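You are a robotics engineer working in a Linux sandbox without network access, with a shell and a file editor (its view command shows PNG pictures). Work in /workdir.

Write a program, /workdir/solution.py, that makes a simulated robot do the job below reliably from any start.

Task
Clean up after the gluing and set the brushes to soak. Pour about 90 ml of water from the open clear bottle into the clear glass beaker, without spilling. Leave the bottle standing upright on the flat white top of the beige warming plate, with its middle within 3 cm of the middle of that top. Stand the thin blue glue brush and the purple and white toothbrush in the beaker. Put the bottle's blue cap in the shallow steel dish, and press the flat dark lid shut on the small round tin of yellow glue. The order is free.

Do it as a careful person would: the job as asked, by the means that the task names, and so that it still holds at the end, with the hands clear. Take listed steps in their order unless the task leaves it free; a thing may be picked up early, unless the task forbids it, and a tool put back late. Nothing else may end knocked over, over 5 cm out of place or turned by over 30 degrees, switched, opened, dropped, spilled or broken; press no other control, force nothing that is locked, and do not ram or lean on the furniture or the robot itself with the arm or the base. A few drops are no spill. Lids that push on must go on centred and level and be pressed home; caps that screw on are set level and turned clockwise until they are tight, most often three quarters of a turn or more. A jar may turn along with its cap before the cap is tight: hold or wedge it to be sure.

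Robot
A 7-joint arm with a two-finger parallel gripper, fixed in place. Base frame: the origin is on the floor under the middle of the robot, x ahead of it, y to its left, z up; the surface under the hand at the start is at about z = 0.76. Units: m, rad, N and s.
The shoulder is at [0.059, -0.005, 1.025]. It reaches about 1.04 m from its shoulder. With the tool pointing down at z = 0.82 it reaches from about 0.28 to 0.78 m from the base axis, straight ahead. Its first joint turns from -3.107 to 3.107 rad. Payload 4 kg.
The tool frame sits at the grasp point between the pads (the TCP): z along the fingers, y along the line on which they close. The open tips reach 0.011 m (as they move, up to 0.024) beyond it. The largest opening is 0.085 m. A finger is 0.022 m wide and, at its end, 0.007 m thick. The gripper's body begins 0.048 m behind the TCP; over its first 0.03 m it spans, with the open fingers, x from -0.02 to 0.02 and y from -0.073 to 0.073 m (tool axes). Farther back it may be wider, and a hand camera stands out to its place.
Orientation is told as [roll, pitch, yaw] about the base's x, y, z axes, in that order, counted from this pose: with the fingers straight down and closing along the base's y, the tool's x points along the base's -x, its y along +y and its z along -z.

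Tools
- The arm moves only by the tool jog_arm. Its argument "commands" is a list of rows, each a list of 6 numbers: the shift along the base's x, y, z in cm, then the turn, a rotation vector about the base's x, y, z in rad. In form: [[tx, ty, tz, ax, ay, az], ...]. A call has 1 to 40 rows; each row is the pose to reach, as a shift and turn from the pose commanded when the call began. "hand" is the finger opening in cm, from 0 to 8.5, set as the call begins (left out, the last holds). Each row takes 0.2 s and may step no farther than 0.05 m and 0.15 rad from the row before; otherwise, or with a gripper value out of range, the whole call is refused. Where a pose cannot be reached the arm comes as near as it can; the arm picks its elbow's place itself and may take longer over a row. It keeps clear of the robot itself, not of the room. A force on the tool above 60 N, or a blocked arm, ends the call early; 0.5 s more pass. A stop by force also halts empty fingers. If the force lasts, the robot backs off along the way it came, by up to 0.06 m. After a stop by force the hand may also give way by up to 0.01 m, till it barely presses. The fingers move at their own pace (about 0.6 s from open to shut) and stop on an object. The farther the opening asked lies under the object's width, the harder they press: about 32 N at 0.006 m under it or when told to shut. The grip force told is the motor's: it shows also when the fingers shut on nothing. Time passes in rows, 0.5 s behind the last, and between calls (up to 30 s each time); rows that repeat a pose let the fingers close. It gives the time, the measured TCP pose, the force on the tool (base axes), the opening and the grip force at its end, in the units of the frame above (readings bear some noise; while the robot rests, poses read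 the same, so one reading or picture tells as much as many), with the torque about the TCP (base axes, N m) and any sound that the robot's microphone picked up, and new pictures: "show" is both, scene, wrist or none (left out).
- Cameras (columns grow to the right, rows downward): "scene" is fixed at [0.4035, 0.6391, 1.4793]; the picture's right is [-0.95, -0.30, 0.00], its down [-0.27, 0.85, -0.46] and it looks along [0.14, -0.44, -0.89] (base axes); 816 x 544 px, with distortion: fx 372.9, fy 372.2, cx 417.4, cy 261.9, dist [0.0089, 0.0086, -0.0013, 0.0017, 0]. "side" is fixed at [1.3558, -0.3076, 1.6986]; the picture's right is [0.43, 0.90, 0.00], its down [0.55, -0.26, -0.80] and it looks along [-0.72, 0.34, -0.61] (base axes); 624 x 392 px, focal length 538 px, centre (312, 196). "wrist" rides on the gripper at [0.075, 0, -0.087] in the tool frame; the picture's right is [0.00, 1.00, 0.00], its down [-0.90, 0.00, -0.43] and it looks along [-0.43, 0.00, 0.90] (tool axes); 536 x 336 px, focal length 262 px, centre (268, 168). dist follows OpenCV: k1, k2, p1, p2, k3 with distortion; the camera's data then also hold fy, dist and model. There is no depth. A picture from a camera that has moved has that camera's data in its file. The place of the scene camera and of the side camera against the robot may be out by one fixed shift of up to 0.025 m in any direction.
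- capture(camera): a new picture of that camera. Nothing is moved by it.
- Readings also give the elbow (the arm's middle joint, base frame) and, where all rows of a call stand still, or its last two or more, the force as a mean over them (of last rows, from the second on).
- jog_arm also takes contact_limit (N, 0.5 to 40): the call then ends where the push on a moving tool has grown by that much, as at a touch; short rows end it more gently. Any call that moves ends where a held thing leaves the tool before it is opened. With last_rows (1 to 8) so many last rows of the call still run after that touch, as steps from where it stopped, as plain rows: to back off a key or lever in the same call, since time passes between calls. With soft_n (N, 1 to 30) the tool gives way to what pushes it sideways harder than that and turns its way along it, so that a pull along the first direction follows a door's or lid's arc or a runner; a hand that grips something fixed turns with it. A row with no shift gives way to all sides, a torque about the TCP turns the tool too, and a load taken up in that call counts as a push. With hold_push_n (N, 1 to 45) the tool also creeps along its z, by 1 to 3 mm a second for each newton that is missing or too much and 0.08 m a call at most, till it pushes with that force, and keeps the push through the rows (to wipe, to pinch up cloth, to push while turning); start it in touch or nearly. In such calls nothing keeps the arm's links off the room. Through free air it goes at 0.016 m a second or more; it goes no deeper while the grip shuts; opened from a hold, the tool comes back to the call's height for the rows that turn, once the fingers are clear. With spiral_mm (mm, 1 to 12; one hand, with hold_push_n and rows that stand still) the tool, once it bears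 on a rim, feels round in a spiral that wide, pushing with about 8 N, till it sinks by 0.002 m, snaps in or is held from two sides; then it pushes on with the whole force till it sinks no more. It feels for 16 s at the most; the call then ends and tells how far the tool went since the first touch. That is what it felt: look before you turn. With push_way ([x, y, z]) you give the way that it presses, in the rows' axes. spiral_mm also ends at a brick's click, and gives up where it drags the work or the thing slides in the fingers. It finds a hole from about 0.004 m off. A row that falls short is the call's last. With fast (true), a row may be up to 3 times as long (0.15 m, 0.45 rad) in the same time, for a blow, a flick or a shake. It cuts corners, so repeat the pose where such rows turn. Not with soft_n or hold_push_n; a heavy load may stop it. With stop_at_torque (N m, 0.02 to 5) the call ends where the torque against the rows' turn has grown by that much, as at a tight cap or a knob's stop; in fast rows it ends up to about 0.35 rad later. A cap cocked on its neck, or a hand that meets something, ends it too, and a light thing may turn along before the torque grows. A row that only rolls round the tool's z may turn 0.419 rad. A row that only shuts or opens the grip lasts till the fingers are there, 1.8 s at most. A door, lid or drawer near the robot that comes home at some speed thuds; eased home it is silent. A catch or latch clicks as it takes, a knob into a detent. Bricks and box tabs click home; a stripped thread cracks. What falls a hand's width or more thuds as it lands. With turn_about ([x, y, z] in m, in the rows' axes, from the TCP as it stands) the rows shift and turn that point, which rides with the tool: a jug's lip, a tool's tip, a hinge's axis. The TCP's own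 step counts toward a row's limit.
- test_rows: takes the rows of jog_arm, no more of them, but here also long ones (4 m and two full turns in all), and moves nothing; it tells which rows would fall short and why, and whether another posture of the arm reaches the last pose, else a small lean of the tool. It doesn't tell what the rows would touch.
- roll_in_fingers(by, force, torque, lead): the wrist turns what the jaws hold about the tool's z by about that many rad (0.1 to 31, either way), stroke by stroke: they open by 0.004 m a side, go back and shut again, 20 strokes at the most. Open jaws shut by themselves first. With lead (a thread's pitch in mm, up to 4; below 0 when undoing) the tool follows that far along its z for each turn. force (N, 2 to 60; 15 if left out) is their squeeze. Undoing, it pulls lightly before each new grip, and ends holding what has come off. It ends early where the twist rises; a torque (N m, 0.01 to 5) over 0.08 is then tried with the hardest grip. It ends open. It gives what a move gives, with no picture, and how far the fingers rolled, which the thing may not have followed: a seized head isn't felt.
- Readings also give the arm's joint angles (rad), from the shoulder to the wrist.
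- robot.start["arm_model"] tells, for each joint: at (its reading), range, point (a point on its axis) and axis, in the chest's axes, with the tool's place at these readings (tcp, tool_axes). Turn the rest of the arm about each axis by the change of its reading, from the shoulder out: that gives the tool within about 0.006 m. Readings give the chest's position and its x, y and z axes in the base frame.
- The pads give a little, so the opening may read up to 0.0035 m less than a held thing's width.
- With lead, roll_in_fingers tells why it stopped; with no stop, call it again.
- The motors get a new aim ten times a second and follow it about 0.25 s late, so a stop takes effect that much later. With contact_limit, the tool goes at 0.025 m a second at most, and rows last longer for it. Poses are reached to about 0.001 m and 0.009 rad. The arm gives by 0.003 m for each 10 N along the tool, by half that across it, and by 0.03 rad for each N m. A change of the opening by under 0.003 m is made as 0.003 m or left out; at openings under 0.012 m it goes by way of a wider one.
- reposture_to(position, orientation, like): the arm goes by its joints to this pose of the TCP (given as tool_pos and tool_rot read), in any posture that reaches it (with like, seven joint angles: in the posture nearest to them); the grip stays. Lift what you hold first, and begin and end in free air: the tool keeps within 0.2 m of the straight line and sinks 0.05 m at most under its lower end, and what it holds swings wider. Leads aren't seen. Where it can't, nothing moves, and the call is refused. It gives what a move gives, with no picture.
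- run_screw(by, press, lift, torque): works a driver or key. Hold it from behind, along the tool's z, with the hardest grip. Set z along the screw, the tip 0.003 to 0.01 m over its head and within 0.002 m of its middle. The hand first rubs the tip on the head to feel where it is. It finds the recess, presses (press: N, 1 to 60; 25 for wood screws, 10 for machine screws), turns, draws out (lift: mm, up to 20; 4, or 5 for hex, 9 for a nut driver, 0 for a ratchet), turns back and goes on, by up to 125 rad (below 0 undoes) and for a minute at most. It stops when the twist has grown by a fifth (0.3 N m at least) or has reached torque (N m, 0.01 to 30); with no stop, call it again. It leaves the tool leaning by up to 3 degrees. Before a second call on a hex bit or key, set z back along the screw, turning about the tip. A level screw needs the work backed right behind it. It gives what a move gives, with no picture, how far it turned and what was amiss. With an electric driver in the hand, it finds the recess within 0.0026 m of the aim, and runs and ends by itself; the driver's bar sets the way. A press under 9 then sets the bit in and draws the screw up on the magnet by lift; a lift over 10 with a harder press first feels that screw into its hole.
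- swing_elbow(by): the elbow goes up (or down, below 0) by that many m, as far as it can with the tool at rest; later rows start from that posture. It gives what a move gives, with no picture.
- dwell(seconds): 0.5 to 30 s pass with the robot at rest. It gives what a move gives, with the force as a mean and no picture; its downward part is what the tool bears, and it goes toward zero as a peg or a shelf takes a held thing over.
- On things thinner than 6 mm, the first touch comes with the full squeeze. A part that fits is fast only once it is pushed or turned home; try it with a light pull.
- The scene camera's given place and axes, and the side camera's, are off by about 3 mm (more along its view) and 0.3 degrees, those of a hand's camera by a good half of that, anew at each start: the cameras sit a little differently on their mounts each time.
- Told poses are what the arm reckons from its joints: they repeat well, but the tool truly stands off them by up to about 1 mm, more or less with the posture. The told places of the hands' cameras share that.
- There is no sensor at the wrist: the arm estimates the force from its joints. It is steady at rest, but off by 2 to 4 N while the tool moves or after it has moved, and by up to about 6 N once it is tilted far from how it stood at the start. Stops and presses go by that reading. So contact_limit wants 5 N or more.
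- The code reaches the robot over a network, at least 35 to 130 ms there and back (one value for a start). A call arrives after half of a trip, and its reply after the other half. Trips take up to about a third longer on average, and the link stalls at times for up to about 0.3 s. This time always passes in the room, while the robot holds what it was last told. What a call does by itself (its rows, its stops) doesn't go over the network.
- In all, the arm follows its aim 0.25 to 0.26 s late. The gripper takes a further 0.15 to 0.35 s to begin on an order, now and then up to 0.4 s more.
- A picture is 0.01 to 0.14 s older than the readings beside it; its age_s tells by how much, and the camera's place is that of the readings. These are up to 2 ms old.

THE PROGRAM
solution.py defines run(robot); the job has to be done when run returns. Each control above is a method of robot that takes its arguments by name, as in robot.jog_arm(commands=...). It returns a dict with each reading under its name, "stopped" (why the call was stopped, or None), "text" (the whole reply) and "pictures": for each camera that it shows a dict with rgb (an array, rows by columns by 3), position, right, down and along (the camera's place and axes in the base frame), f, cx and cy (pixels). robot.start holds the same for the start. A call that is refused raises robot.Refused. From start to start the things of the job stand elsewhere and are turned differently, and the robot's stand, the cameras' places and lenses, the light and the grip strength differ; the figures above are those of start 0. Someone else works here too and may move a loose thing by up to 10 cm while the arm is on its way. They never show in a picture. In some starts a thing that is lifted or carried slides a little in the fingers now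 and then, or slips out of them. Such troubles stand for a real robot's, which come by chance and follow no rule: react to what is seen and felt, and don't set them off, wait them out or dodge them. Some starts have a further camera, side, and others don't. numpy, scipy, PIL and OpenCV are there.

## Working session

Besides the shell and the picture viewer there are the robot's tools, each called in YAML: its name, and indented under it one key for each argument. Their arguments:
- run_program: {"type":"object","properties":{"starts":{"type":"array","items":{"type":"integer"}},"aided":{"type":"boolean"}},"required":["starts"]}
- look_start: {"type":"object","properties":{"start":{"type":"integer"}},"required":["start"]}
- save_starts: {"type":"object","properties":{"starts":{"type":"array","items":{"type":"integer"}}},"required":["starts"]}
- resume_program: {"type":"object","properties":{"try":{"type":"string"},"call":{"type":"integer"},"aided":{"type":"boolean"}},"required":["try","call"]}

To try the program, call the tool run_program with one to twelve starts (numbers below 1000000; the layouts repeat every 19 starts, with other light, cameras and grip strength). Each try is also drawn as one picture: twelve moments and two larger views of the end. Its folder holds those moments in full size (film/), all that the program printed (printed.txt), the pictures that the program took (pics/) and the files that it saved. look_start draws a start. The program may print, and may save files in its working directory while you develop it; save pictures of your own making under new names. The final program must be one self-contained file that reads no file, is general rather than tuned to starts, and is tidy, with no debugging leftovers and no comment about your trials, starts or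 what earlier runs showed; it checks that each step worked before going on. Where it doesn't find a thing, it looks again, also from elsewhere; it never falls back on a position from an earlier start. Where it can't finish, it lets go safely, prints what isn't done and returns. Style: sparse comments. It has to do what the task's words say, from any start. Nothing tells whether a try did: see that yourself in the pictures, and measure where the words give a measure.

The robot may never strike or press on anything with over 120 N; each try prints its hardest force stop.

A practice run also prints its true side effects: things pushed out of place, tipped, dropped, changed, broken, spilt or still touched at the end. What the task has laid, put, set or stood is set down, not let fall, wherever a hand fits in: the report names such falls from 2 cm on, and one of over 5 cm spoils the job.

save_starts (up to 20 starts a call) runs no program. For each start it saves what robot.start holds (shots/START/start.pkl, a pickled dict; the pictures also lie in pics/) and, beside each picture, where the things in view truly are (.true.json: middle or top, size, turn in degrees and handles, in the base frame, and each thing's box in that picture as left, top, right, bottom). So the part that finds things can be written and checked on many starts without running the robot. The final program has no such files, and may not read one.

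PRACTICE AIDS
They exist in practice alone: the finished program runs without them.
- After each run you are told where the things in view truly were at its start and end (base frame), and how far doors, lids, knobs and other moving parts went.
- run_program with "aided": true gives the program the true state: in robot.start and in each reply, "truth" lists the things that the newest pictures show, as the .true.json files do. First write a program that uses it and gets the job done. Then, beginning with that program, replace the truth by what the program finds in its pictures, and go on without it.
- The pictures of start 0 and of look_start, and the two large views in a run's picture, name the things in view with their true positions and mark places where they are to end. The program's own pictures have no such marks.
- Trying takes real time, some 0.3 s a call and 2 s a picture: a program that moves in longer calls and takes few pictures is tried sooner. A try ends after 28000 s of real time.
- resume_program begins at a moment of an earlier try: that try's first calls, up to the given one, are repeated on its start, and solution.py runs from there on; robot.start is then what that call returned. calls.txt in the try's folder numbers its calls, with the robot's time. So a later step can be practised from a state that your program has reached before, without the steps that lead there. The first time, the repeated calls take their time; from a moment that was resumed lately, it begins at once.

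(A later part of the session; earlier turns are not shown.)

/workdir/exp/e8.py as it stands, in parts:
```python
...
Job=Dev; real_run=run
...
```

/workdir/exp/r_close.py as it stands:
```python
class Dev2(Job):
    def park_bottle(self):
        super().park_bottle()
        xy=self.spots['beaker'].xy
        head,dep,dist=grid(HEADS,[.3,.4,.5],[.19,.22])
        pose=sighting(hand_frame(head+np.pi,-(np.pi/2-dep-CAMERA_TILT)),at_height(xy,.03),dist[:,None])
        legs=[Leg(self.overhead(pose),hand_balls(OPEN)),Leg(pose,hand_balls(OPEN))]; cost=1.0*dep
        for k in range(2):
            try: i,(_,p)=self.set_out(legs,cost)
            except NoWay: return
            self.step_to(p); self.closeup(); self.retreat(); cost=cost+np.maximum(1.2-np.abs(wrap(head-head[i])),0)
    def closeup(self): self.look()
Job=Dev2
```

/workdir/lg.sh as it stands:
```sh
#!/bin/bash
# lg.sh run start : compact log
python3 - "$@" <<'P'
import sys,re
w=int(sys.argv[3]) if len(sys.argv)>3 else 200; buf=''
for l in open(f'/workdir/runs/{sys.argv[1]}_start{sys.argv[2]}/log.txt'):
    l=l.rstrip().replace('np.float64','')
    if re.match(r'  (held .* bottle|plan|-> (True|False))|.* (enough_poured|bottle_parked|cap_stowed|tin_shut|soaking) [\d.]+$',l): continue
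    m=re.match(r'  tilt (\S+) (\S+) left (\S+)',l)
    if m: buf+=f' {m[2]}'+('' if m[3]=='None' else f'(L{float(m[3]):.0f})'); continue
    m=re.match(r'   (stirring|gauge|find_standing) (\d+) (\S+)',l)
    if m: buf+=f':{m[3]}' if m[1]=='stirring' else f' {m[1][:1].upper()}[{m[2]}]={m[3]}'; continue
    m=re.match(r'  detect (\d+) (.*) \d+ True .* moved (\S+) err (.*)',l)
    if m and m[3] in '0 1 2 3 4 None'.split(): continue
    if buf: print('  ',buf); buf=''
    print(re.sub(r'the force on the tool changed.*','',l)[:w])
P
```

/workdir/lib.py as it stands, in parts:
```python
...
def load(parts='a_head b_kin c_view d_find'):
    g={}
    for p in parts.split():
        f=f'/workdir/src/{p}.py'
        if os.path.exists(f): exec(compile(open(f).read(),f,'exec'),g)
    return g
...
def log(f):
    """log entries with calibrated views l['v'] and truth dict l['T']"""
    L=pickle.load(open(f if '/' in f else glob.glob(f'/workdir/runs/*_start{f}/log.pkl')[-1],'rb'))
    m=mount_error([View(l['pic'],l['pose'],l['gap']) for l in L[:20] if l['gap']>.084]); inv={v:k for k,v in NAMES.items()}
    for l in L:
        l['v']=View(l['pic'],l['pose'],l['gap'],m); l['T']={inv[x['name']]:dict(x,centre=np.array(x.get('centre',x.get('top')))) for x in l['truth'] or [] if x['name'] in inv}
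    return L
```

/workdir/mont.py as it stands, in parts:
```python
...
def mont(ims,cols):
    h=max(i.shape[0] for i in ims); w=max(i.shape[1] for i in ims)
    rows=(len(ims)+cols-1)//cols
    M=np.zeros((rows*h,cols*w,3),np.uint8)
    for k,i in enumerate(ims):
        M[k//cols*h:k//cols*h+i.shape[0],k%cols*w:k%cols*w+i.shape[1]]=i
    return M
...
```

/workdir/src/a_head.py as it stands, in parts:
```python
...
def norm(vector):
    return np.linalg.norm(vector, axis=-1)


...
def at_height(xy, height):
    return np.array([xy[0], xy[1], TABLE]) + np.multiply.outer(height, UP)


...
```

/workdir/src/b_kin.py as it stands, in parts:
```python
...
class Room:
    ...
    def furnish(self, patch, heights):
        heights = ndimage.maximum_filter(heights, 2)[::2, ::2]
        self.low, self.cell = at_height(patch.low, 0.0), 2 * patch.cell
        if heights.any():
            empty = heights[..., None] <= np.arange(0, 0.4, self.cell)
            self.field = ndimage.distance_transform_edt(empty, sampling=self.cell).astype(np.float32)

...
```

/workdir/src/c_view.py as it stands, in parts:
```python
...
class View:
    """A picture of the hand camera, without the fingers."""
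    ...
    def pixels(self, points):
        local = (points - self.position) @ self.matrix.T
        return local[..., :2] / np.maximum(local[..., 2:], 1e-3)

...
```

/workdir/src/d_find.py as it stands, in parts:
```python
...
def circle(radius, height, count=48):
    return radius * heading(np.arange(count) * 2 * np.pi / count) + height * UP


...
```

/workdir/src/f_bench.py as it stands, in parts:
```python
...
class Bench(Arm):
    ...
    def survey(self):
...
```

run_program:
  starts: [50000,50001,50002,50003,50004,50005,50006,50007,50008,50009,50010,50011]
  aided: true

```text
start 50000: the program ran to its end; ended at 560 s after 284 calls; force stops 0; side effects: none; picture: runs/017_start50000/film.png
truly, at the start (base frame, m): rinse bottle middle [0.345, 0.227, 0.828], turned -66.0 degrees; lab beaker middle [0.235, 0.367, 0.807], turned 164.0 degrees; warming plate top [0.497, -0.08, 0.834], turned -90.0 degrees; glue brush middle [0.631, 0.4, 0.766], turned -103.0 degrees; toothbrush middle [0.287, 0.499, 0.765], turned -177.0 degrees; cap middle [0.43, 0.47, 0.773], turned -90.0 degrees; screw dish middle [0.365, 0.381, 0.774], turned -94.0 degrees; tin of ultraviolet glue middle [0.725, 0.298, 0.77], turned 72.0 degrees; cell charger plug middle [0.218, 0.15, 0.865], turned 90.0 degrees; cell charger cord middle [0.303, 0.132, 0.775]; glue tin lid middle [0.45, 0.24, 0.764], turned -90.0 degrees; warming plate plug middle [0.218, -0.05, 0.865], turned 90.0 degrees; alcohol dish middle [0.56, 0.43, 0.844], slid to -0.0 (shut 0.0, open 0.007); tool pot middle [0.555, 0.238, 0.809], turned -90.0 degrees; cell charger middle [0.497, 0.12, 0.774], turned 90.0 degrees
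truly, at the end (base frame, m): rinse bottle middle [0.498, -0.081, 0.902], turned -151.0 degrees; lab beaker middle [0.235, 0.367, 0.807], turned 164.0 degrees; warming plate top [0.497, -0.08, 0.834], turned -90.0 degrees; glue brush middle [0.226, 0.372, 0.827], turned -19.0 degrees; toothbrush middle [0.209, 0.365, 0.847], turned -15.0 degrees; cap middle [0.365, 0.381, 0.782], turned -104.0 degrees; screw dish middle [0.365, 0.381, 0.774], turned -94.0 degrees; tin of ultraviolet glue middle [0.726, 0.294, 0.77], turned 70.0 degrees; cell charger plug middle [0.218, 0.15, 0.865], turned 90.0 degrees; cell charger cord middle [0.303, 0.132, 0.775]; warming plate plug middle [0.218, -0.05, 0.865], turned 90.0 degrees; black wiping cloth middle [0.345, 0.602, 0.772], its own corners [[0.283, 0.63, 0.764], [0.294, 0.579, 0.782], [0.388, 0.569, 0.791], [0.41, 0.593, 0.76]], 36% lying open
truly, parts that move: alcohol dish slides from 0 (shut) to 7 (open) mm: -0 at the start, -0 to -0 on the way, -0 at the end; cell charger key slides from 0 (shut) to 2 (open) mm: -0 at the start, -0 to -0 on the way, -0 at the end; warming plate dial turns from -90 (shut) to 90 (open) degrees: -90 at the start, -90 to -90 on the way, -90 at the end; ultraviolet box lid turns from 0 (shut) to 100 (open) degrees: -0 at the start, -0 to -0 on the way, -0 at the end; screen cleaner spray trigger turns from 0 (shut) to 20 (open) degrees: -0 at the start, -0 to -0 on the way, -0 at the end; warming plate key slides from 0 (shut) to 2 (open) mm: -0 at the start, -0 to -0 on the way, -0 at the end; ultraviolet lamp box key slides from 0 (shut) to 2 (open) mm: -0 at the start, -0 to -0 on the way, -0 at the end
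The job is done.

start 50001: the program ran to its end; ended at 518 s after 266 calls; force stops 0; side effects: none; picture: runs/017_start50001/film.png
truly, at the start (base frame, m): rinse bottle middle [0.225, 0.214, 0.828], turned -115.0 degrees; lab beaker middle [0.254, 0.345, 0.807], turned 69.0 degrees; warming plate top [0.497, -0.13, 0.834], turned -90.0 degrees; glue brush middle [0.546, 0.294, 0.766], turned -13.0 degrees; toothbrush middle [0.29, 0.44, 0.765], turned 0.0 degrees; cap middle [0.43, 0.42, 0.773], turned -90.0 degrees; screw dish middle [0.385, 0.3, 0.774], turned -90.0 degrees; tin of ultraviolet glue middle [0.659, 0.194, 0.77], turned 85.0 degrees; cell charger plug middle [0.218, 0.1, 0.865], turned 90.0 degrees; alcohol dish middle [0.56, 0.38, 0.844], slid to -0.0 (shut 0.0, open 0.007); glue tin lid middle [0.45, 0.19, 0.764], turned -90.0 degrees; tool pot middle [0.555, 0.188, 0.809], turned -90.0 degrees; cell charger cord middle [0.303, 0.082, 0.775]; alcohol dispenser middle [0.56, 0.38, 0.797], turned -90.0 degrees; cell charger key middle [0.548, 0.103, 0.786], slid to -0.0 (shut 0.0, open 0.002); cell charger middle [0.497, 0.07, 0.774], turned 90.0 degrees
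truly, at the end (base frame, m): rinse bottle middle [0.498, -0.131, 0.902], turned 94.0 degrees; lab beaker middle [0.254, 0.345, 0.807], turned 69.0 degrees; warming plate top [0.497, -0.13, 0.834], turned -90.0 degrees; glue brush middle [0.249, 0.352, 0.825], turned -7.0 degrees; toothbrush middle [0.276, 0.333, 0.847], turned 167.0 degrees; cap middle [0.386, 0.3, 0.782], turned 90.0 degrees; screw dish middle [0.385, 0.3, 0.774], turned -90.0 degrees; tin of ultraviolet glue middle [0.657, 0.198, 0.77], turned 85.0 degrees; cell charger plug middle [0.218, 0.1, 0.865], turned 90.0 degrees; black wiping cloth middle [0.345, 0.552, 0.772], its own corners [[0.283, 0.58, 0.764], [0.294, 0.529, 0.782], [0.388, 0.519, 0.791], [0.41, 0.543, 0.76]], 36% lying open; cell charger cord middle [0.303, 0.082, 0.775]; alcohol dish middle [0.56, 0.38, 0.844], slid to -0.0 (shut 0.0, open 0.007)
truly, parts that move: alcohol dish slides from 0 (shut) to 7 (open) mm: -0 at the start, -0 to -0 on the way, -0 at the end; cell charger key slides from 0 (shut) to 2 (open) mm: -0 at the start, -0 to -0 on the way, -0 at the end; warming plate dial turns from -90 (shut) to 90 (open) degrees: -90 at the start, -90 to -90 on the way, -90 at the end; ultraviolet box lid turns from 0 (shut) to 100 (open) degrees: -0 at the start, -0 to -0 on the way, -0 at the end; screen cleaner spray trigger turns from 0 (shut) to 20 (open) degrees: -0 at the start, -0 to -0 on the way, -0 at the end; warming plate key slides from 0 (shut) to 2 (open) mm: -0 at the start, -0 to -0 on the way, -0 at the end; ultraviolet lamp box key slides from 0 (shut) to 2 (open) mm: -0 at the start, -0 to -0 on the way, -0 at the end
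The job is done.

start 50002: the program ran to its end; ended at 549 s after 284 calls; force stops 0; side effects: none; picture: runs/017_start50002/film.png
truly, at the start (base frame, m): rinse bottle middle [0.294, 0.208, 0.828], turned 48.0 degrees; lab beaker middle [0.293, 0.346, 0.807], turned -147.0 degrees; warming plate top [0.547, -0.13, 0.834], turned -90.0 degrees; glue brush middle [0.679, 0.373, 0.766], turned -89.0 degrees; toothbrush middle [0.351, 0.471, 0.765], turned -9.0 degrees; cap middle [0.48, 0.42, 0.773], turned -90.0 degrees; screw dish middle [0.439, 0.318, 0.774], turned -82.0 degrees; tin of ultraviolet glue middle [0.801, 0.138, 0.77], turned 84.0 degrees; cell charger plug middle [0.268, 0.1, 0.865], turned 90.0 degrees
truly, at the end (base frame, m): rinse bottle middle [0.545, -0.131, 0.902], turned 137.0 degrees; lab beaker middle [0.293, 0.346, 0.807], turned -147.0 degrees; warming plate top [0.547, -0.13, 0.834], turned -90.0 degrees; glue brush middle [0.297, 0.34, 0.824], turned 162.0 degrees; toothbrush middle [0.272, 0.36, 0.847], turned -17.0 degrees; cap middle [0.439, 0.318, 0.782], turned 165.0 degrees; screw dish middle [0.439, 0.318, 0.774], turned -82.0 degrees; tin of ultraviolet glue middle [0.802, 0.133, 0.77], turned 83.0 degrees; cell charger plug middle [0.268, 0.1, 0.865], turned 90.0 degrees; black wiping cloth middle [0.395, 0.552, 0.772], its own corners [[0.333, 0.58, 0.764], [0.344, 0.529, 0.782], [0.438, 0.519, 0.791], [0.46, 0.543, 0.76]], 36% lying open; cell charger cord middle [0.353, 0.082, 0.775]
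truly, parts that move: alcohol dish slides from 0 (shut) to 7 (open) mm: -0 at the start, -0 to -0 on the way, -0 at the end; cell charger key slides from 0 (shut) to 2 (open) mm: -0 at the start, -0 to -0 on the way, -0 at the end; warming plate dial turns from -90 (shut) to 90 (open) degrees: -90 at the start, -90 to -90 on the way, -90 at the end; ultraviolet box lid turns from 0 (shut) to 100 (open) degrees: -0 at the start, -0 to -0 on the way, -0 at the end; screen cleaner spray trigger turns from 0 (shut) to 20 (open) degrees: -0 at the start, -0 to -0 on the way, -0 at the end; warming plate key slides from 0 (shut) to 2 (open) mm: -0 at the start, -0 to -0 on the way, -0 at the end; ultraviolet lamp box key slides from 0 (shut) to 2 (open) mm: -0 at the start, -0 to -0 on the way, -0 at the end
The job is done.

start 50003: the program ran to its end; ended at 561 s after 290 calls; force stops 0; side effects: none; picture: runs/017_start50003/film.png
truly, at the start (base frame, m): rinse bottle middle [0.345, -0.004, 0.828], turned -102.0 degrees; lab beaker middle [0.273, 0.325, 0.807], turned 81.0 degrees; warming plate top [0.547, -0.33, 0.834], turned -90.0 degrees; glue brush middle [0.53, 0.121, 0.766], turned -84.0 degrees; toothbrush middle [0.34, 0.24, 0.765], turned 0.0 degrees; cap middle [0.48, 0.22, 0.773], turned -90.0 degrees; screw dish middle [0.348, 0.146, 0.774], turned 92.0 degrees; tin of ultraviolet glue middle [0.796, 0.219, 0.77], turned 61.0 degrees; cell charger plug middle [0.268, -0.1, 0.865], turned 90.0 degrees; alcohol dish middle [0.61, 0.18, 0.844], slid to -0.0 (shut 0.0, open 0.007); glue tin lid middle [0.5, -0.01, 0.764], turned -90.0 degrees; black wiping cloth middle [0.395, 0.352, 0.772], its own corners [[0.333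, 0.38, 0.764], [0.344, 0.329, 0.782], [0.438, 0.319, 0.791], [0.46, 0.343, 0.76]], 36% lying open; alcohol dispenser middle [0.61, 0.18, 0.797], turned -90.0 degrees; cell charger cord middle [0.353, -0.118, 0.775]; tool pot middle [0.605, -0.012, 0.809], turned -90.0 degrees
truly, at the end (base frame, m): rinse bottle middle [0.545, -0.332, 0.902], turned -95.0 degrees; lab beaker middle [0.273, 0.325, 0.807], turned 81.0 degrees; warming plate top [0.547, -0.33, 0.834], turned -90.0 degrees; glue brush middle [0.272, 0.319, 0.824], turned 118.0 degrees; toothbrush middle [0.259, 0.345, 0.846], turned -38.0 degrees; cap middle [0.348, 0.146, 0.782], turned 90.0 degrees; screw dish middle [0.348, 0.146, 0.774], turned 92.0 degrees; tin of ultraviolet glue middle [0.797, 0.214, 0.77], turned 62.0 degrees; black wiping cloth middle [0.395, 0.352, 0.772], its own corners [[0.333, 0.38, 0.764], [0.344, 0.329, 0.782], [0.438, 0.319, 0.791], [0.46, 0.343, 0.76]], 36% lying open; teal screwdriver middle [0.399, 0.555, 0.768], turned 13.0 degrees
truly, parts that move: alcohol dish slides from 0 (shut) to 7 (open) mm: -0 at the start, -0 to -0 on the way, -0 at the end; cell charger key slides from 0 (shut) to 2 (open) mm: -0 at the start, -0 to -0 on the way, -0 at the end; warming plate dial turns from -90 (shut) to 90 (open) degrees: -90 at the start, -90 to -90 on the way, -90 at the end; ultraviolet box lid turns from 0 (shut) to 100 (open) degrees: -0 at the start, -0 to -0 on the way, -0 at the end; flex cable end turns from -100 (shut) to 100 (open) degrees: -0 at the start, -0 to -0 on the way, -0 at the end; warming plate key slides from 0 (shut) to 2 (open) mm: -0 at the start, -0 to -0 on the way, -0 at the end; ultraviolet lamp box key slides from 0 (shut) to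 2 (open) mm: -0 at the start, -0 to -0 on the way, -0 at the end
The job is done.

start 50004: the program ran to its end; ended at 547 s after 284 calls; force stops 0; side effects: none; picture: runs/017_start50004/film.png
truly, at the start (base frame, m): rinse bottle middle [0.333, 0.265, 0.828], turned 54.0 degrees; lab beaker middle [0.249, 0.466, 0.807], turned 63.0 degrees; warming plate top [0.497, -0.03, 0.834], turned -90.0 degrees; glue brush middle [0.498, 0.446, 0.766], turned -98.0 degrees; toothbrush middle [0.29, 0.54, 0.765], turned 0.0 degrees; cap middle [0.43, 0.52, 0.773], turned -90.0 degrees; screw dish middle [0.397, 0.411, 0.774], turned -4.0 degrees; tin of ultraviolet glue middle [0.747, 0.441, 0.77], turned -9.0 degrees; cell charger plug middle [0.218, 0.2, 0.865], turned 90.0 degrees; cell charger cord middle [0.303, 0.182, 0.775]; warming plate plug middle [0.218, 0.0, 0.865], turned 90.0 degrees
truly, at the end (base frame, m): rinse bottle middle [0.498, -0.028, 0.902], turned -14.0 degrees; lab beaker middle [0.249, 0.466, 0.807], turned 63.0 degrees; warming plate top [0.497, -0.03, 0.834], turned -90.0 degrees; glue brush middle [0.257, 0.468, 0.824], turned 164.0 degrees; toothbrush middle [0.268, 0.452, 0.848], turned 164.0 degrees; cap middle [0.398, 0.412, 0.782], turned 158.0 degrees; screw dish middle [0.397, 0.411, 0.774], turned -4.0 degrees; tin of ultraviolet glue middle [0.753, 0.443, 0.77], turned -7.0 degrees; cell charger plug middle [0.218, 0.2, 0.865], turned 90.0 degrees; cell charger cord middle [0.303, 0.182, 0.775]; black wiping cloth middle [0.345, 0.652, 0.772], its own corners [[0.283, 0.68, 0.764], [0.294, 0.629, 0.782], [0.388, 0.619, 0.791], [0.41, 0.643, 0.76]], 36% lying open; alcohol dish middle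 [0.56, 0.48, 0.844], slid to -0.0 (shut 0.0, open 0.007)
truly, parts that move: cell charger key slides from 0 (shut) to 2 (open) mm: -0 at the start, -0 to -0 on the way, -0 at the end; warming plate dial turns from -90 (shut) to 90 (open) degrees: -90 at the start, -90 to -90 on the way, -90 at the end; ultraviolet box lid turns from 0 (shut) to 100 (open) degrees: -0 at the start, -0 to -0 on the way, -0 at the end; screen cleaner spray trigger turns from 0 (shut) to 20 (open) degrees: -0 at the start, -0 to -0 on the way, -0 at the end; alcohol dish slides from 0 (shut) to 7 (open) mm: -0 at the start, -0 to -0 on the way, -0 at the end; warming plate key slides from 0 (shut) to 2 (open) mm: -0 at the start, -0 to -0 on the way, -0 at the end; ultraviolet lamp box key slides from 0 (shut) to 2 (open) mm: -0 at the start, -0 to -0 on the way, -0 at the end
The job is done.

start 50005: the program ran to its end; ended at 560 s after 301 calls; force stops 0; side effects: none; picture: runs/017_start50005/film.png
truly, at the start (base frame, m): rinse bottle middle [0.267, 0.22, 0.828], turned -4.0 degrees; lab beaker middle [0.223, 0.407, 0.807], turned -60.0 degrees; warming plate top [0.497, -0.08, 0.834], turned -90.0 degrees; glue brush middle [0.716, 0.301, 0.766], turned 149.0 degrees; toothbrush middle [0.29, 0.49, 0.765], turned 0.0 degrees; cap middle [0.43, 0.47, 0.773], turned -90.0 degrees; screw dish middle [0.417, 0.373, 0.774], turned -97.0 degrees; tin of ultraviolet glue middle [0.769, 0.401, 0.77], turned -52.0 degrees; cell charger plug middle [0.218, 0.15, 0.865], turned 90.0 degrees
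truly, at the end (base frame, m): rinse bottle middle [0.496, -0.082, 0.902], turned 84.0 degrees; lab beaker middle [0.223, 0.407, 0.807], turned -60.0 degrees; warming plate top [0.497, -0.08, 0.834], turned -90.0 degrees; glue brush middle [0.218, 0.406, 0.824], turned -16.0 degrees; toothbrush middle [0.205, 0.425, 0.848], turned -18.0 degrees; cap middle [0.417, 0.373, 0.782], turned 155.0 degrees; screw dish middle [0.417, 0.373, 0.774], turned -97.0 degrees; tin of ultraviolet glue middle [0.774, 0.401, 0.77], turned -53.0 degrees; cell charger plug middle [0.218, 0.15, 0.865], turned 90.0 degrees; black wiping cloth middle [0.345, 0.602, 0.772], its own corners [[0.283, 0.63, 0.764], [0.294, 0.579, 0.782], [0.388, 0.569, 0.791], [0.41, 0.593, 0.76]], 36% lying open; cell charger cord middle [0.303, 0.132, 0.775]
truly, parts that move: alcohol dish slides from 0 (shut) to 7 (open) mm: -0 at the start, -0 to -0 on the way, -0 at the end; cell charger key slides from 0 (shut) to 2 (open) mm: -0 at the start, -0 to -0 on the way, -0 at the end; warming plate dial turns from -90 (shut) to 90 (open) degrees: -90 at the start, -90 to -90 on the way, -90 at the end; ultraviolet box lid turns from 0 (shut) to 100 (open) degrees: -0 at the start, -0 to -0 on the way, -0 at the end; screen cleaner spray trigger turns from 0 (shut) to 20 (open) degrees: -0 at the start, -0 to -0 on the way, -0 at the end; warming plate key slides from 0 (shut) to 2 (open) mm: -0 at the start, -0 to -0 on the way, -0 at the end; ultraviolet lamp box key slides from 0 (shut) to 2 (open) mm: -0 at the start, -0 to -0 on the way, -0 at the end
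The job is done.

start 50006: the program ran to its end; ended at 610 s after 302 calls; force stops 0; side effects: none; picture: runs/017_start50006/film.png
truly, at the start (base frame, m): rinse bottle middle [0.438, 0.184, 0.828], turned 114.0 degrees; lab beaker middle [0.318, 0.5, 0.807], turned -176.0 degrees; warming plate top [0.597, -0.13, 0.834], turned -90.0 degrees; glue brush middle [0.58, 0.321, 0.766], turned -84.0 degrees; toothbrush middle [0.39, 0.44, 0.765], turned 0.0 degrees; cap middle [0.53, 0.42, 0.773], turned -90.0 degrees; screw dish middle [0.486, 0.314, 0.774], turned 96.0 degrees; tin of ultraviolet glue middle [0.756, 0.129, 0.77], turned 133.0 degrees; cell charger plug middle [0.318, 0.1, 0.865], turned 90.0 degrees
truly, at the end (base frame, m): rinse bottle middle [0.597, -0.128, 0.902], turned 45.0 degrees; lab beaker middle [0.318, 0.5, 0.807], turned -176.0 degrees; warming plate top [0.597, -0.13, 0.834], turned -90.0 degrees; glue brush middle [0.325, 0.505, 0.824], turned 174.0 degrees; toothbrush middle [0.293, 0.499, 0.846], turned -9.0 degrees; cap middle [0.486, 0.315, 0.782], turned 150.0 degrees; screw dish middle [0.486, 0.314, 0.774], turned 96.0 degrees; tin of ultraviolet glue middle [0.757, 0.133, 0.77], turned 134.0 degrees; black wiping cloth middle [0.445, 0.552, 0.772], its own corners [[0.383, 0.58, 0.764], [0.394, 0.529, 0.782], [0.488, 0.519, 0.791], [0.51, 0.543, 0.76]], 36% lying open; teal screwdriver middle [0.449, 0.755, 0.768], turned 13.0 degrees; cell charger plug middle [0.318, 0.1, 0.865], turned 90.0 degrees
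truly, parts that move: cell charger key slides from 0 (shut) to 2 (open) mm: -0 at the start, -0 to -0 on the way, -0 at the end; warming plate dial turns from -90 (shut) to 90 (open) degrees: -90 at the start, -90 to -90 on the way, -90 at the end; ultraviolet box lid turns from 0 (shut) to 100 (open) degrees: -0 at the start, -0 to -0 on the way, -0 at the end; alcohol dish slides from 0 (shut) to 7 (open) mm: -0 at the start, -0 to -0 on the way, -0 at the end; ultraviolet lamp box key slides from 0 (shut) to 2 (open) mm: -0 at the start, -0 to -0 on the way, -0 at the end; screen cleaner spray trigger turns from 0 (shut) to 20 (open) degrees: -0 at the start, -0 to -0 on the way, -0 at the end; warming plate key slides from 0 (shut) to 2 (open) mm: -0 at the start, -0 to -0 on the way, -0 at the end
The job is done.

start 50007: the program ran to its end; ended at 429 s after 226 calls; force stops 0; side effects: none; picture: runs/017_start50007/film.png
truly, at the start (base frame, m): rinse bottle middle [0.295, -0.006, 0.828], turned 54.0 degrees; lab beaker middle [0.291, 0.249, 0.807], turned 52.0 degrees; warming plate top [0.547, -0.13, 0.834], turned -90.0 degrees; glue brush middle [0.735, 0.204, 0.766], turned -135.0 degrees; toothbrush middle [0.34, 0.44, 0.765], turned 0.0 degrees; cap middle [0.48, 0.42, 0.773], turned -90.0 degrees; screw dish middle [0.435, 0.3, 0.774], turned -90.0 degrees; tin of ultraviolet glue middle [0.699, 0.434, 0.77], turned -140.0 degrees; cell charger plug middle [0.268, 0.1, 0.865], turned 90.0 degrees; alcohol dish middle [0.61, 0.38, 0.844], slid to -0.0 (shut 0.0, open 0.007); glue tin lid middle [0.5, 0.19, 0.764], turned -90.0 degrees
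truly, at the end (base frame, m): rinse bottle middle [0.295, -0.006, 0.828], turned 54.0 degrees; lab beaker middle [0.291, 0.249, 0.807], turned 52.0 degrees; warming plate top [0.547, -0.13, 0.834], turned -90.0 degrees; glue brush middle [0.297, 0.243, 0.825], turned 141.0 degrees; toothbrush middle [0.277, 0.27, 0.847], turned -31.0 degrees; cap middle [0.436, 0.299, 0.782], turned -104.0 degrees; screw dish middle [0.435, 0.3, 0.774], turned -90.0 degrees; tin of ultraviolet glue middle [0.702, 0.431, 0.77], turned -139.0 degrees; cell charger plug middle [0.268, 0.1, 0.865], turned 90.0 degrees; cell charger cord middle [0.353, 0.082, 0.775]; black wiping cloth middle [0.395, 0.552, 0.772], its own corners [[0.333, 0.58, 0.764], [0.344, 0.529, 0.782], [0.438, 0.519, 0.791], [0.46, 0.543, 0.76]], 36% lying open; warming plate plug middle [0.268, -0.1, 0.865], turned 90.0 degrees; alcohol dish middle [0.61, 0.38, 0.844], slid to -0.0 (shut 0.0, open 0.007)
truly, parts that move: alcohol dish slides from 0 (shut) to 7 (open) mm: -0 at the start, -0 to -0 on the way, -0 at the end; cell charger key slides from 0 (shut) to 2 (open) mm: -0 at the start, -0 to -0 on the way, -0 at the end; warming plate dial turns from -90 (shut) to 90 (open) degrees: -90 at the start, -90 to -90 on the way, -90 at the end; ultraviolet box lid turns from 0 (shut) to 100 (open) degrees: -0 at the start, -0 to -0 on the way, -0 at the end; screen cleaner spray trigger turns from 0 (shut) to 20 (open) degrees: -0 at the start, -0 to -0 on the way, -0 at the end; warming plate key slides from 0 (shut) to 2 (open) mm: -0 at the start, -0 to -0 on the way, -0 at the end; ultraviolet lamp box key slides from 0 (shut) to 2 (open) mm: -0 at the start, -0 to -0 on the way, -0 at the end
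Not done: pour the water; park the bottle

start 50008: the program ran to its end; ended at 557 s after 291 calls; force stops 0; side effects: none; picture: runs/017_start50008/film.png
truly, at the start (base frame, m): rinse bottle middle [0.366, 0.1, 0.828], turned -100.0 degrees; lab beaker middle [0.312, 0.324, 0.807], turned 52.0 degrees; warming plate top [0.547, -0.03, 0.834], turned -90.0 degrees; glue brush middle [0.318, 0.451, 0.766], turned 47.0 degrees; toothbrush middle [0.334, 0.576, 0.765], turned -9.0 degrees; cap middle [0.48, 0.52, 0.773], turned -90.0 degrees; screw dish middle [0.435, 0.4, 0.774], turned -90.0 degrees; tin of ultraviolet glue middle [0.768, 0.264, 0.77], turned -113.0 degrees; cell charger plug middle [0.268, 0.2, 0.865], turned 90.0 degrees; tool pot middle [0.605, 0.288, 0.809], turned -90.0 degrees; cell charger key middle [0.598, 0.203, 0.786], slid to -0.0 (shut 0.0, open 0.002); cell charger middle [0.547, 0.17, 0.774], turned 90.0 degrees; glue tin lid middle [0.5, 0.29, 0.764], turned -90.0 degrees; cell charger cord middle [0.353, 0.182, 0.775]; warming plate key middle [0.614, 0.048, 0.793], slid to -0.0 (shut 0.0, open 0.002); warming plate plug middle [0.268, 0.0, 0.865], turned 90.0 degrees
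truly, at the end (base frame, m): rinse bottle middle [0.546, -0.027, 0.902], turned -176.0 degrees; lab beaker middle [0.312, 0.324, 0.807], turned 52.0 degrees; warming plate top [0.547, -0.03, 0.834], turned -90.0 degrees; glue brush middle [0.309, 0.332, 0.824], turned -28.0 degrees; toothbrush middle [0.336, 0.317, 0.846], turned 173.0 degrees; cap middle [0.435, 0.401, 0.782], turned -104.0 degrees; screw dish middle [0.435, 0.4, 0.774], turned -90.0 degrees; tin of ultraviolet glue middle [0.771, 0.268, 0.77], turned -114.0 degrees; cell charger plug middle [0.268, 0.2, 0.865], turned 90.0 degrees; cell charger cord middle [0.353, 0.182, 0.775]; warming plate plug middle [0.268, 0.0, 0.865], turned 90.0 degrees
truly, parts that move: cell charger key slides from 0 (shut) to 2 (open) mm: -0 at the start, -0 to -0 on the way, -0 at the end; warming plate key slides from 0 (shut) to 2 (open) mm: -0 at the start, -0 to -0 on the way, -0 at the end; warming plate dial turns from -90 (shut) to 90 (open) degrees: -90 at the start, -90 to -90 on the way, -90 at the end; ultraviolet box lid turns from 0 (shut) to 100 (open) degrees: -0 at the start, -0 to -0 on the way, -0 at the end; ultraviolet lamp box key slides from 0 (shut) to 2 (open) mm: -0 at the start, -0 to -0 on the way, -0 at the end; screen cleaner spray trigger turns from 0 (shut) to 20 (open) degrees: -0 at the start, -0 to -0 on the way, -0 at the end; alcohol dish slides from 0 (shut) to 7 (open) mm: -0 at the start, -0 to -0 on the way, -0 at the end
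The job is done.

start 50009: the program ran to its end; ended at 484 s after 266 calls; force stops 0; side effects: none; picture: runs/017_start50009/film.png
truly, at the start (base frame, m): rinse bottle middle [0.506, 0.276, 0.828], turned -27.0 degrees; lab beaker middle [0.381, 0.263, 0.807], turned -7.0 degrees; warming plate top [0.647, -0.08, 0.834], turned -90.0 degrees; glue brush middle [0.627, 0.471, 0.766], turned 89.0 degrees; toothbrush middle [0.44, 0.49, 0.765], turned 0.0 degrees; cap middle [0.58, 0.47, 0.773], turned -90.0 degrees; screw dish middle [0.421, 0.395, 0.774], turned -166.0 degrees; tin of ultraviolet glue middle [0.86, 0.18, 0.77], turned 72.0 degrees; cell charger plug middle [0.368, 0.15, 0.865], turned 90.0 degrees; cell charger cord middle [0.453, 0.131, 0.775]
truly, at the end (base frame, m): rinse bottle middle [0.647, -0.079, 0.902], turned -123.0 degrees; lab beaker middle [0.381, 0.263, 0.807], turned -7.0 degrees; warming plate top [0.647, -0.08, 0.834], turned -90.0 degrees; glue brush middle [0.383, 0.255, 0.825], turned 116.0 degrees; toothbrush middle [0.371, 0.284, 0.847], turned -44.0 degrees; cap middle [0.421, 0.396, 0.782], turned -81.0 degrees; screw dish middle [0.421, 0.395, 0.774], turned -166.0 degrees; tin of ultraviolet glue middle [0.864, 0.174, 0.77], turned 73.0 degrees; cell charger plug middle [0.368, 0.15, 0.865], turned 90.0 degrees; cell charger cord middle [0.453, 0.131, 0.775]; warming plate plug middle [0.368, -0.05, 0.865], turned 90.0 degrees
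truly, parts that move: cell charger key slides from 0 (shut) to 2 (open) mm: -0 at the start, -0 to -0 on the way, -0 at the end; ultraviolet box lid turns from 0 (shut) to 100 (open) degrees: -0 at the start, -0 to -0 on the way, -0 at the end; warming plate dial turns from -90 (shut) to 90 (open) degrees: -90 at the start, -90 to -90 on the way, -90 at the end; alcohol dish slides from 0 (shut) to 7 (open) mm: -0 at the start, -0 to -0 on the way, -0 at the end; warming plate key slides from 0 (shut) to 2 (open) mm: -0 at the start, -0 to -0 on the way, -0 at the end; screen cleaner spray trigger turns from 0 (shut) to 20 (open) degrees: -0 at the start, -0 to -0 on the way, -0 at the end; ultraviolet lamp box key slides from 0 (shut) to 2 (open) mm: -0 at the start, -0 to -0 on the way, -0 at the end
The job is done.

start 50010: the program ran to its end; ended at 517 s after 266 calls; force stops 0; side effects: none; picture: runs/017_start50010/film.png
truly, at the start (base frame, m): rinse bottle middle [0.311, 0.159, 0.828], turned 124.0 degrees; lab beaker middle [0.248, 0.3, 0.807], turned 59.0 degrees; warming plate top [0.497, -0.13, 0.834], turned -90.0 degrees; glue brush middle [0.557, 0.433, 0.766], turned 175.0 degrees; toothbrush middle [0.28, 0.426, 0.765], turned -157.0 degrees; cap middle [0.43, 0.42, 0.773], turned -90.0 degrees; screw dish middle [0.385, 0.3, 0.774], turned -90.0 degrees; tin of ultraviolet glue middle [0.725, 0.34, 0.77], turned -3.0 degrees; cell charger plug middle [0.218, 0.1, 0.865], turned 90.0 degrees; alcohol dish middle [0.56, 0.38, 0.844], slid to -0.0 (shut 0.0, open 0.007); glue tin lid middle [0.45, 0.19, 0.764], turned -90.0 degrees; tool pot middle [0.555, 0.188, 0.809], turned -90.0 degrees; alcohol dispenser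 middle [0.56, 0.38, 0.797], turned -90.0 degrees; cell charger cord middle [0.303, 0.082, 0.775]; cell charger key middle [0.548, 0.103, 0.786], slid to -0.0 (shut 0.0, open 0.002); cell charger middle [0.497, 0.07, 0.774], turned 90.0 degrees
truly, at the end (base frame, m): rinse bottle middle [0.499, -0.129, 0.902], turned 33.0 degrees; lab beaker middle [0.248, 0.3, 0.807], turned 59.0 degrees; warming plate top [0.497, -0.13, 0.834], turned -90.0 degrees; glue brush middle [0.244, 0.308, 0.824], turned -23.0 degrees; toothbrush middle [0.227, 0.303, 0.848], turned -21.0 degrees; cap middle [0.385, 0.301, 0.782], turned -105.0 degrees; screw dish middle [0.385, 0.3, 0.774], turned -90.0 degrees; tin of ultraviolet glue middle [0.726, 0.335, 0.77], turned -3.0 degrees; cell charger plug middle [0.218, 0.1, 0.865], turned 90.0 degrees; cell charger cord middle [0.303, 0.082, 0.775]; warming plate plug middle [0.218, -0.1, 0.865], turned 90.0 degrees; black wiping cloth middle [0.345, 0.552, 0.772], its own corners [[0.283, 0.58, 0.764], [0.294, 0.529, 0.782], [0.388, 0.519, 0.791], [0.41, 0.543, 0.76]], 36% lying open
truly, parts that move: alcohol dish slides from 0 (shut) to 7 (open) mm: -0 at the start, -0 to -0 on the way, -0 at the end; cell charger key slides from 0 (shut) to 2 (open) mm: -0 at the start, -0 to -0 on the way, -0 at the end; warming plate dial turns from -90 (shut) to 90 (open) degrees: -90 at the start, -90 to -90 on the way, -90 at the end; ultraviolet box lid turns from 0 (shut) to 100 (open) degrees: -0 at the start, -0 to -0 on the way, -0 at the end; screen cleaner spray trigger turns from 0 (shut) to 20 (open) degrees: -0 at the start, -0 to -0 on the way, -0 at the end; warming plate key slides from 0 (shut) to 2 (open) mm: -0 at the start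, -0 to -0 on the way, -0 at the end; ultraviolet lamp box key slides from 0 (shut) to 2 (open) mm: -0 at the start, -0 to -0 on the way, -0 at the end
The job is done.

start 50011: the program ran to its end; ended at 492 s after 258 calls; force stops 0; side effects: none; picture: runs/017_start50011/film.png
truly, at the start (base frame, m): rinse bottle middle [0.4, 0.162, 0.828], turned -140.0 degrees; lab beaker middle [0.269, 0.289, 0.807], turned 74.0 degrees; warming plate top [0.547, -0.13, 0.834], turned -90.0 degrees; glue brush middle [0.543, 0.388, 0.766], turned -85.0 degrees; toothbrush middle [0.34, 0.44, 0.765], turned 0.0 degrees; cap middle [0.48, 0.42, 0.773], turned -90.0 degrees; screw dish middle [0.444, 0.306, 0.774], turned 50.0 degrees; tin of ultraviolet glue middle [0.716, 0.095, 0.77], turned 63.0 degrees; cell charger plug middle [0.268, 0.1, 0.865], turned 90.0 degrees; warming plate plug middle [0.268, -0.1, 0.865], turned 90.0 degrees; cell charger cord middle [0.353, 0.082, 0.775]; glue tin lid middle [0.5, 0.19, 0.764], turned -90.0 degrees; cell charger middle [0.547, 0.07, 0.774], turned 90.0 degrees; tool pot middle [0.605, 0.188, 0.809], turned -90.0 degrees; cell charger key middle [0.598, 0.103, 0.786], slid to -0.0 (shut 0.0, open 0.002); warming plate cord middle [0.358, -0.119, 0.774]
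truly, at the end (base frame, m): rinse bottle middle [0.548, -0.127, 0.902], turned 145.0 degrees; lab beaker middle [0.269, 0.289, 0.807], turned 74.0 degrees; warming plate top [0.547, -0.13, 0.834], turned -90.0 degrees; glue brush middle [0.261, 0.29, 0.824], turned -28.0 degrees; toothbrush middle [0.254, 0.311, 0.848], turned -31.0 degrees; cap middle [0.443, 0.307, 0.782], turned -104.0 degrees; screw dish middle [0.444, 0.306, 0.774], turned 50.0 degrees; tin of ultraviolet glue middle [0.722, 0.097, 0.77], turned 66.0 degrees; cell charger plug middle [0.268, 0.1, 0.865], turned 90.0 degrees; cell charger cord middle [0.353, 0.082, 0.775]; black wiping cloth middle [0.395, 0.552, 0.772], its own corners [[0.333, 0.58, 0.764], [0.344, 0.529, 0.782], [0.438, 0.519, 0.791], [0.46, 0.543, 0.76]], 36% lying open
truly, parts that move: cell charger key slides from 0 (shut) to 2 (open) mm: -0 at the start, -0 to -0 on the way, -0 at the end; alcohol dish slides from 0 (shut) to 7 (open) mm: -0 at the start, -0 to -0 on the way, -0 at the end; warming plate dial turns from -90 (shut) to 90 (open) degrees: -90 at the start, -90 to -90 on the way, -90 at the end; ultraviolet box lid turns from 0 (shut) to 100 (open) degrees: -0 at the start, -0 to -0 on the way, -0 at the end; screen cleaner spray trigger turns from 0 (shut) to 20 (open) degrees: -0 at the start, -0 to -0 on the way, -0 at the end; warming plate key slides from 0 (shut) to 2 (open) mm: -0 at the start, -0 to -0 on the way, -0 at the end; ultraviolet lamp box key slides from 0 (shut) to 2 (open) mm: -0 at the start, -0 to -0 on the way, -0 at the end
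The job is done.
```

```bash
cd /workdir; python3 sm.py 017; ./lg.sh 017 50007 160 | head -30
```

```text
50000 L11 G 64.0 88.5 | stir 1.9 [30.5] | F 0.94 | lid 1 snap  | grip 37.2 ['[-2.2  1.8  1. ]']
       refit 54 True [-7.3 -0.1  0.3] [-0.     0.061 -0.   ]
50001 L12 G 61.0 92.0 | stir 3.0 [15.0] | F 0.94 | lid 1 snap  | grip 43.4 ['[-0.3  0.4 -4.8]']
50002 L13 G 58.0 91.0 | stir 2.9 [7.7] | F 0.96 | lid 1 snap  | grip 39.0 ['[-1.1 -0.1 -2.1]']
50003 L14 G 77.5 90.5 | stir 2.0 [63.5] | F 0.93 | lid 1 snap  | grip 31.9 ['[-0.1 -1.  -3. ]']
       refused [0.25 0.23 1.07] [ 0.44  0.04  0.    1.84 -0.42  1.44  2.02] t: 394.1 | force: [1.1, -1.3, 0.2] | wrist_torque: [0.05, -0.14, -0.13] | finge
       refused [0.28 0.23 1.07] [ 0.45  0.17  0.    1.7  -0.36  1.55  2.23] t: 394.1 | force: [1.1, -1.3, 0.2] | wrist_torque: [0.05, -0.14, -0.13] | finge
50004 L15 G 64.5 90.0 | stir 2.8 [12.4] | F 0.88 | lid 1 snap  | grip 27.7 ['[ 1.3 -0.3 -1. ]']
       refit 54 True [-5.6  0.4 -2.5] [-0.     0.058 -0.   ]
50005 L16 G 84.0 88.0 | stir 3.6 [6.1] | F 0.91 | lid 1 snap  | grip 35.6 ['[ 0.1  1.1 -0.5]']
       refit 22 True [-19.2  -0.5  13.2] [ 0.    -0.003  0.   ]
       refused [0.28 0.32 1.07] [ 0.34  0.5  -0.66  1.33 -0.07  1.66  2.17] t: 501.6 | force: [1.0, -1.2, -2.8] | wrist_torque: [0.2, -0.21, 0.07] | finger
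       refused [0.26 0.31 1.07] [ 0.15  0.4  -0.82  1.51 -0.12  1.52  1.95] t: 501.6 | force: [1.0, -1.2, -2.8] | wrist_torque: [0.2, -0.21, 0.07] | finger
       refused [0.28 0.32 1.07] [ 0.14  0.65 -1.13  1.33  0.16  1.67  1.92] t: 501.6 | force: [1.0, -1.2, -2.8] | wrist_torque: [0.2, -0.21, 0.07] | finger
       refused [0.26 0.31 1.07] [ 0.15  0.4  -0.82  1.51 -0.12  1.52  1.95] t: 501.6 | force: [1.0, -1.2, -2.8] | wrist_torque: [0.2, -0.21, 0.07] | finger
50006 L17 G 62.5 91.0 | stir 2.6 [23.1] | F 0.93 | lid 1 snap  | grip 38.8 ['[-0.6  1.1 -1.3]']
       refit 53 True [-5.6  0.3 -0.7] [0.    0.058 0.   ]
       refit 54 True [-9.1 -0.3  0.4] [0.    0.051 0.   ]
50007 L18 G  | stir 0 [] | F 0.91 | lid 1 snap press | grip - ['[0.  0.9 1.6]']
     pour the water: the arm finds no free way
     pour the water: the arm finds no free way
     pour the water: the arm finds no free way
     park the bottle: the arm finds no free way
     park the bottle: the arm finds no free way
     park the bottle: the arm finds no free way
     pour the water: a brush stands in the way
     pour the water: a brush stands in the way
     park the bottle: the arm finds no free way
     park the bottle: the arm finds no free way
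     pour the water: a brush stands in the way
     park the bottle: the arm finds no free way
     Not done: pour the water; park the bottle
50008 L0 G 0.0 71.5 92.0 | stir 4.4 [9.7, 17.6] | F 0.96 | lid 1 snap  | grip 32.1 ['[ 2.1 -0.3 -1. ]']
50009 L1 G 74.0 90.5 | stir 2.2 [40.8] | F 0.88 | lid 1 snap  | grip 28.3 ['[-0.4  0.5 -1.2]']
50010 L2 G 71.0 90.5 | stir 2.3 [14.3] | F 0.94 | lid 1 snap  | grip 36.9 ['[-1.4  1.4  3. ]']
50011 L3 G 54.5 87.5 | stir 2.2 [21.0] | F 0.91 | lid 1 snap  | grip 40.7 ['[-1.9  1.9 -2.1]']
look round survey 0.0
   mount_error 19 [0.  0.9 1.6]
pour the water pour 44.3
pour the water: the arm finds no free way
pour the water pour 70.4
pour the water: the arm finds no free way
pour the water pour 73.9
pour the water: the arm finds no free way
park the bottle park_bottle 77.4
park the bottle: the arm finds no free way
park the bottle park_bottle 80.9
park the bottle: the arm finds no free way
park the bottle park_bottle 82.7
park the bottle: the arm finds no free way
put the cap in the dish stow_cap 84.6
  got cap 103.5 0.046 21.2
  held 21 cap true-exp (tool mm) [ 0.2  0.4 -0.1] 0.046 21.8
  jog 115.8 to [0.4352 0.2997 0.7918] at [0.4357, 0.2992, 0.801] load z 0.7692 F [1.2, -0.3, 2.5] 0.046 21.4 stopped in row 10: 
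shut the tin shut_tin 126.9
  got lid 144.6 0.0632 21.9
  held 25 lid true-exp (tool mm) [ 0.4 -0.  -0.4] 0.0632 21.5
  refit 25 True [-0.3 -0.1 -0.1] [0. 0. 0.]
  jog 188.6 to [0.6991 0.4292 0.7893] at [0.6998, 0.4297, 0.8061] load z None F [-5.1, -5.1, 17.9] 0.0 12.7  : snap
stand the glue brush in the beaker soak 196.5
  got glue brush 213.6 0.012 21.9
  jog 233.8 to [0.3211 0.3711 0.7794] at [0.3216, 0.3711, 0.7874] load z 0.7661 F [1.5, -2.0, 2.2] 0.012 22.0 stopped in row 10: 
  got glue brush 266.2 0.012 21.8
  held 31 glue brush true-exp (tool mm) [-0.   0.1  0.3] 0.012 22.0
  held 32 glue brush true-exp (tool mm) [ 0.7 -0.3  0.6] 0.012 22.2
  jog 294.3 to [0.2987 0.2447 0.8868] at [0.2988, 0.2448, 0.8868] load z 0.8956 F [2.9, -1.5, 1.0] 0.012 21.4
```

```bash
cd /workdir && cat t9.py; cat > t50.py <<'E'
from lib import *
G2=load('a_head b_kin c_view d_find e_arm f_bench g_hand h_job'); globals().update({k:v for k,v in G2.items() if not k.startswith('__')})
class Fake:
    class Refused(Exception): pass
def surveyed(s):
    f=s if '/' in s else glob.glob(f'/workdir/runs/*_start{s}/log.pkl')[-1]; n=int(f.split('start')[1].split('/')[0])
    L=[l for l in pickle.load(open(f,'rb')) if l['tag']=='scan/survey']
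    r=Fake(); r.start=pickle.load(open(f'shots/{n%19}/start.pkl','rb')); j=Job(r)
    j.scan=lambda poses:[View(l['pic'],l['pose'],l['gap']) for l in L]
    keep={}; furnish=j.room.furnish
    def f2(p,h): keep.update(p=p,h=h); furnish(p,h)
    j.room.furnish=f2; j.survey(); del j.scan, j.room.furnish
    return j,keep['p'],keep['h'],L
def picture(j,p,h,box=None,k=3):
    im=cv2.applyColorMap(np.clip(h/.2*255,0,255).astype(np.uint8),cv2.COLORMAP_TURBO); im=cv2.resize(im,None,fx=k,fy=k,interpolation=0)
    for parts in j.room.cylinders.values():
        for xy,r,t in parts: cv2.circle(im,tuple(((xy-p.low)/p.cell*k)[::-1].astype(int).tolist()),int(r/p.cell*k),(255,255,255))
    if box is not None:
        a,b=(((np.array(c)-p.low)/p.cell*k).astype(int).clip(0) for c in box); im=im[a[0]:b[0],a[1]:b[1]]
    return im
if __name__=='__main__':
    from mont import mont
    j,p,h,L=surveyed(sys.argv[1]); xy=j.spots['bottle'].xy
    pickle.dump((j.spots,j.room.__dict__,j.ground,j.plate,j.mount),open(f'/tmp/room{sys.argv[1]}.pkl','wb'))
    ims=[picture(j,p,h,(xy-[.2,.3],xy+[.3,.3]))]
    d=[norm(View(l['pic'],l['pose'],l['gap']).pixels(at_height(xy,.05))-[268,150]) for l in L]
    ims+=[L[i]['pic']['rgb'][...,::-1] for i in np.argsort(d)[:3]]
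    cv2.imwrite('v/s.jpg',mont(ims,2))
E
python3 t50.py 50007
```

```text
exec(open('dry.py').read())
seed=int(sys.argv[1]); which=sys.argv[2]; ns=eval(sys.argv[3]) if len(sys.argv)>3 else range(19)
for n in ns:
    j=make(n,np.random.default_rng(seed*100+n) if seed else None); print(n,end=' '); t0=time.time()
    steps=dict(w=(j.pour,()),p=(j.park_bottle,()),c=(j.stow_cap,()),l=(j.shut_tin,()),g=(j.soak,('glue brush',)),t=(j.soak,('toothbrush',)))
    if 'w' not in which: j.note('bottle',Spot(j.plate,0,.074))
    for k in which:
        fn,a=steps[k]; j.log=[]
        try: fn(*a); print(k,' '.join(f"{c}/{s}"+(f"#{i}" if k=="l" else "") for i,c,s in j.log),end=' | ')
        except Failed as e: print(k,'FAIL',len(j.log),e,end=' | '); j.load=None; j.robot.width=0; j.trail=[]
    print(round(time.time()-t0),flush=True)
```

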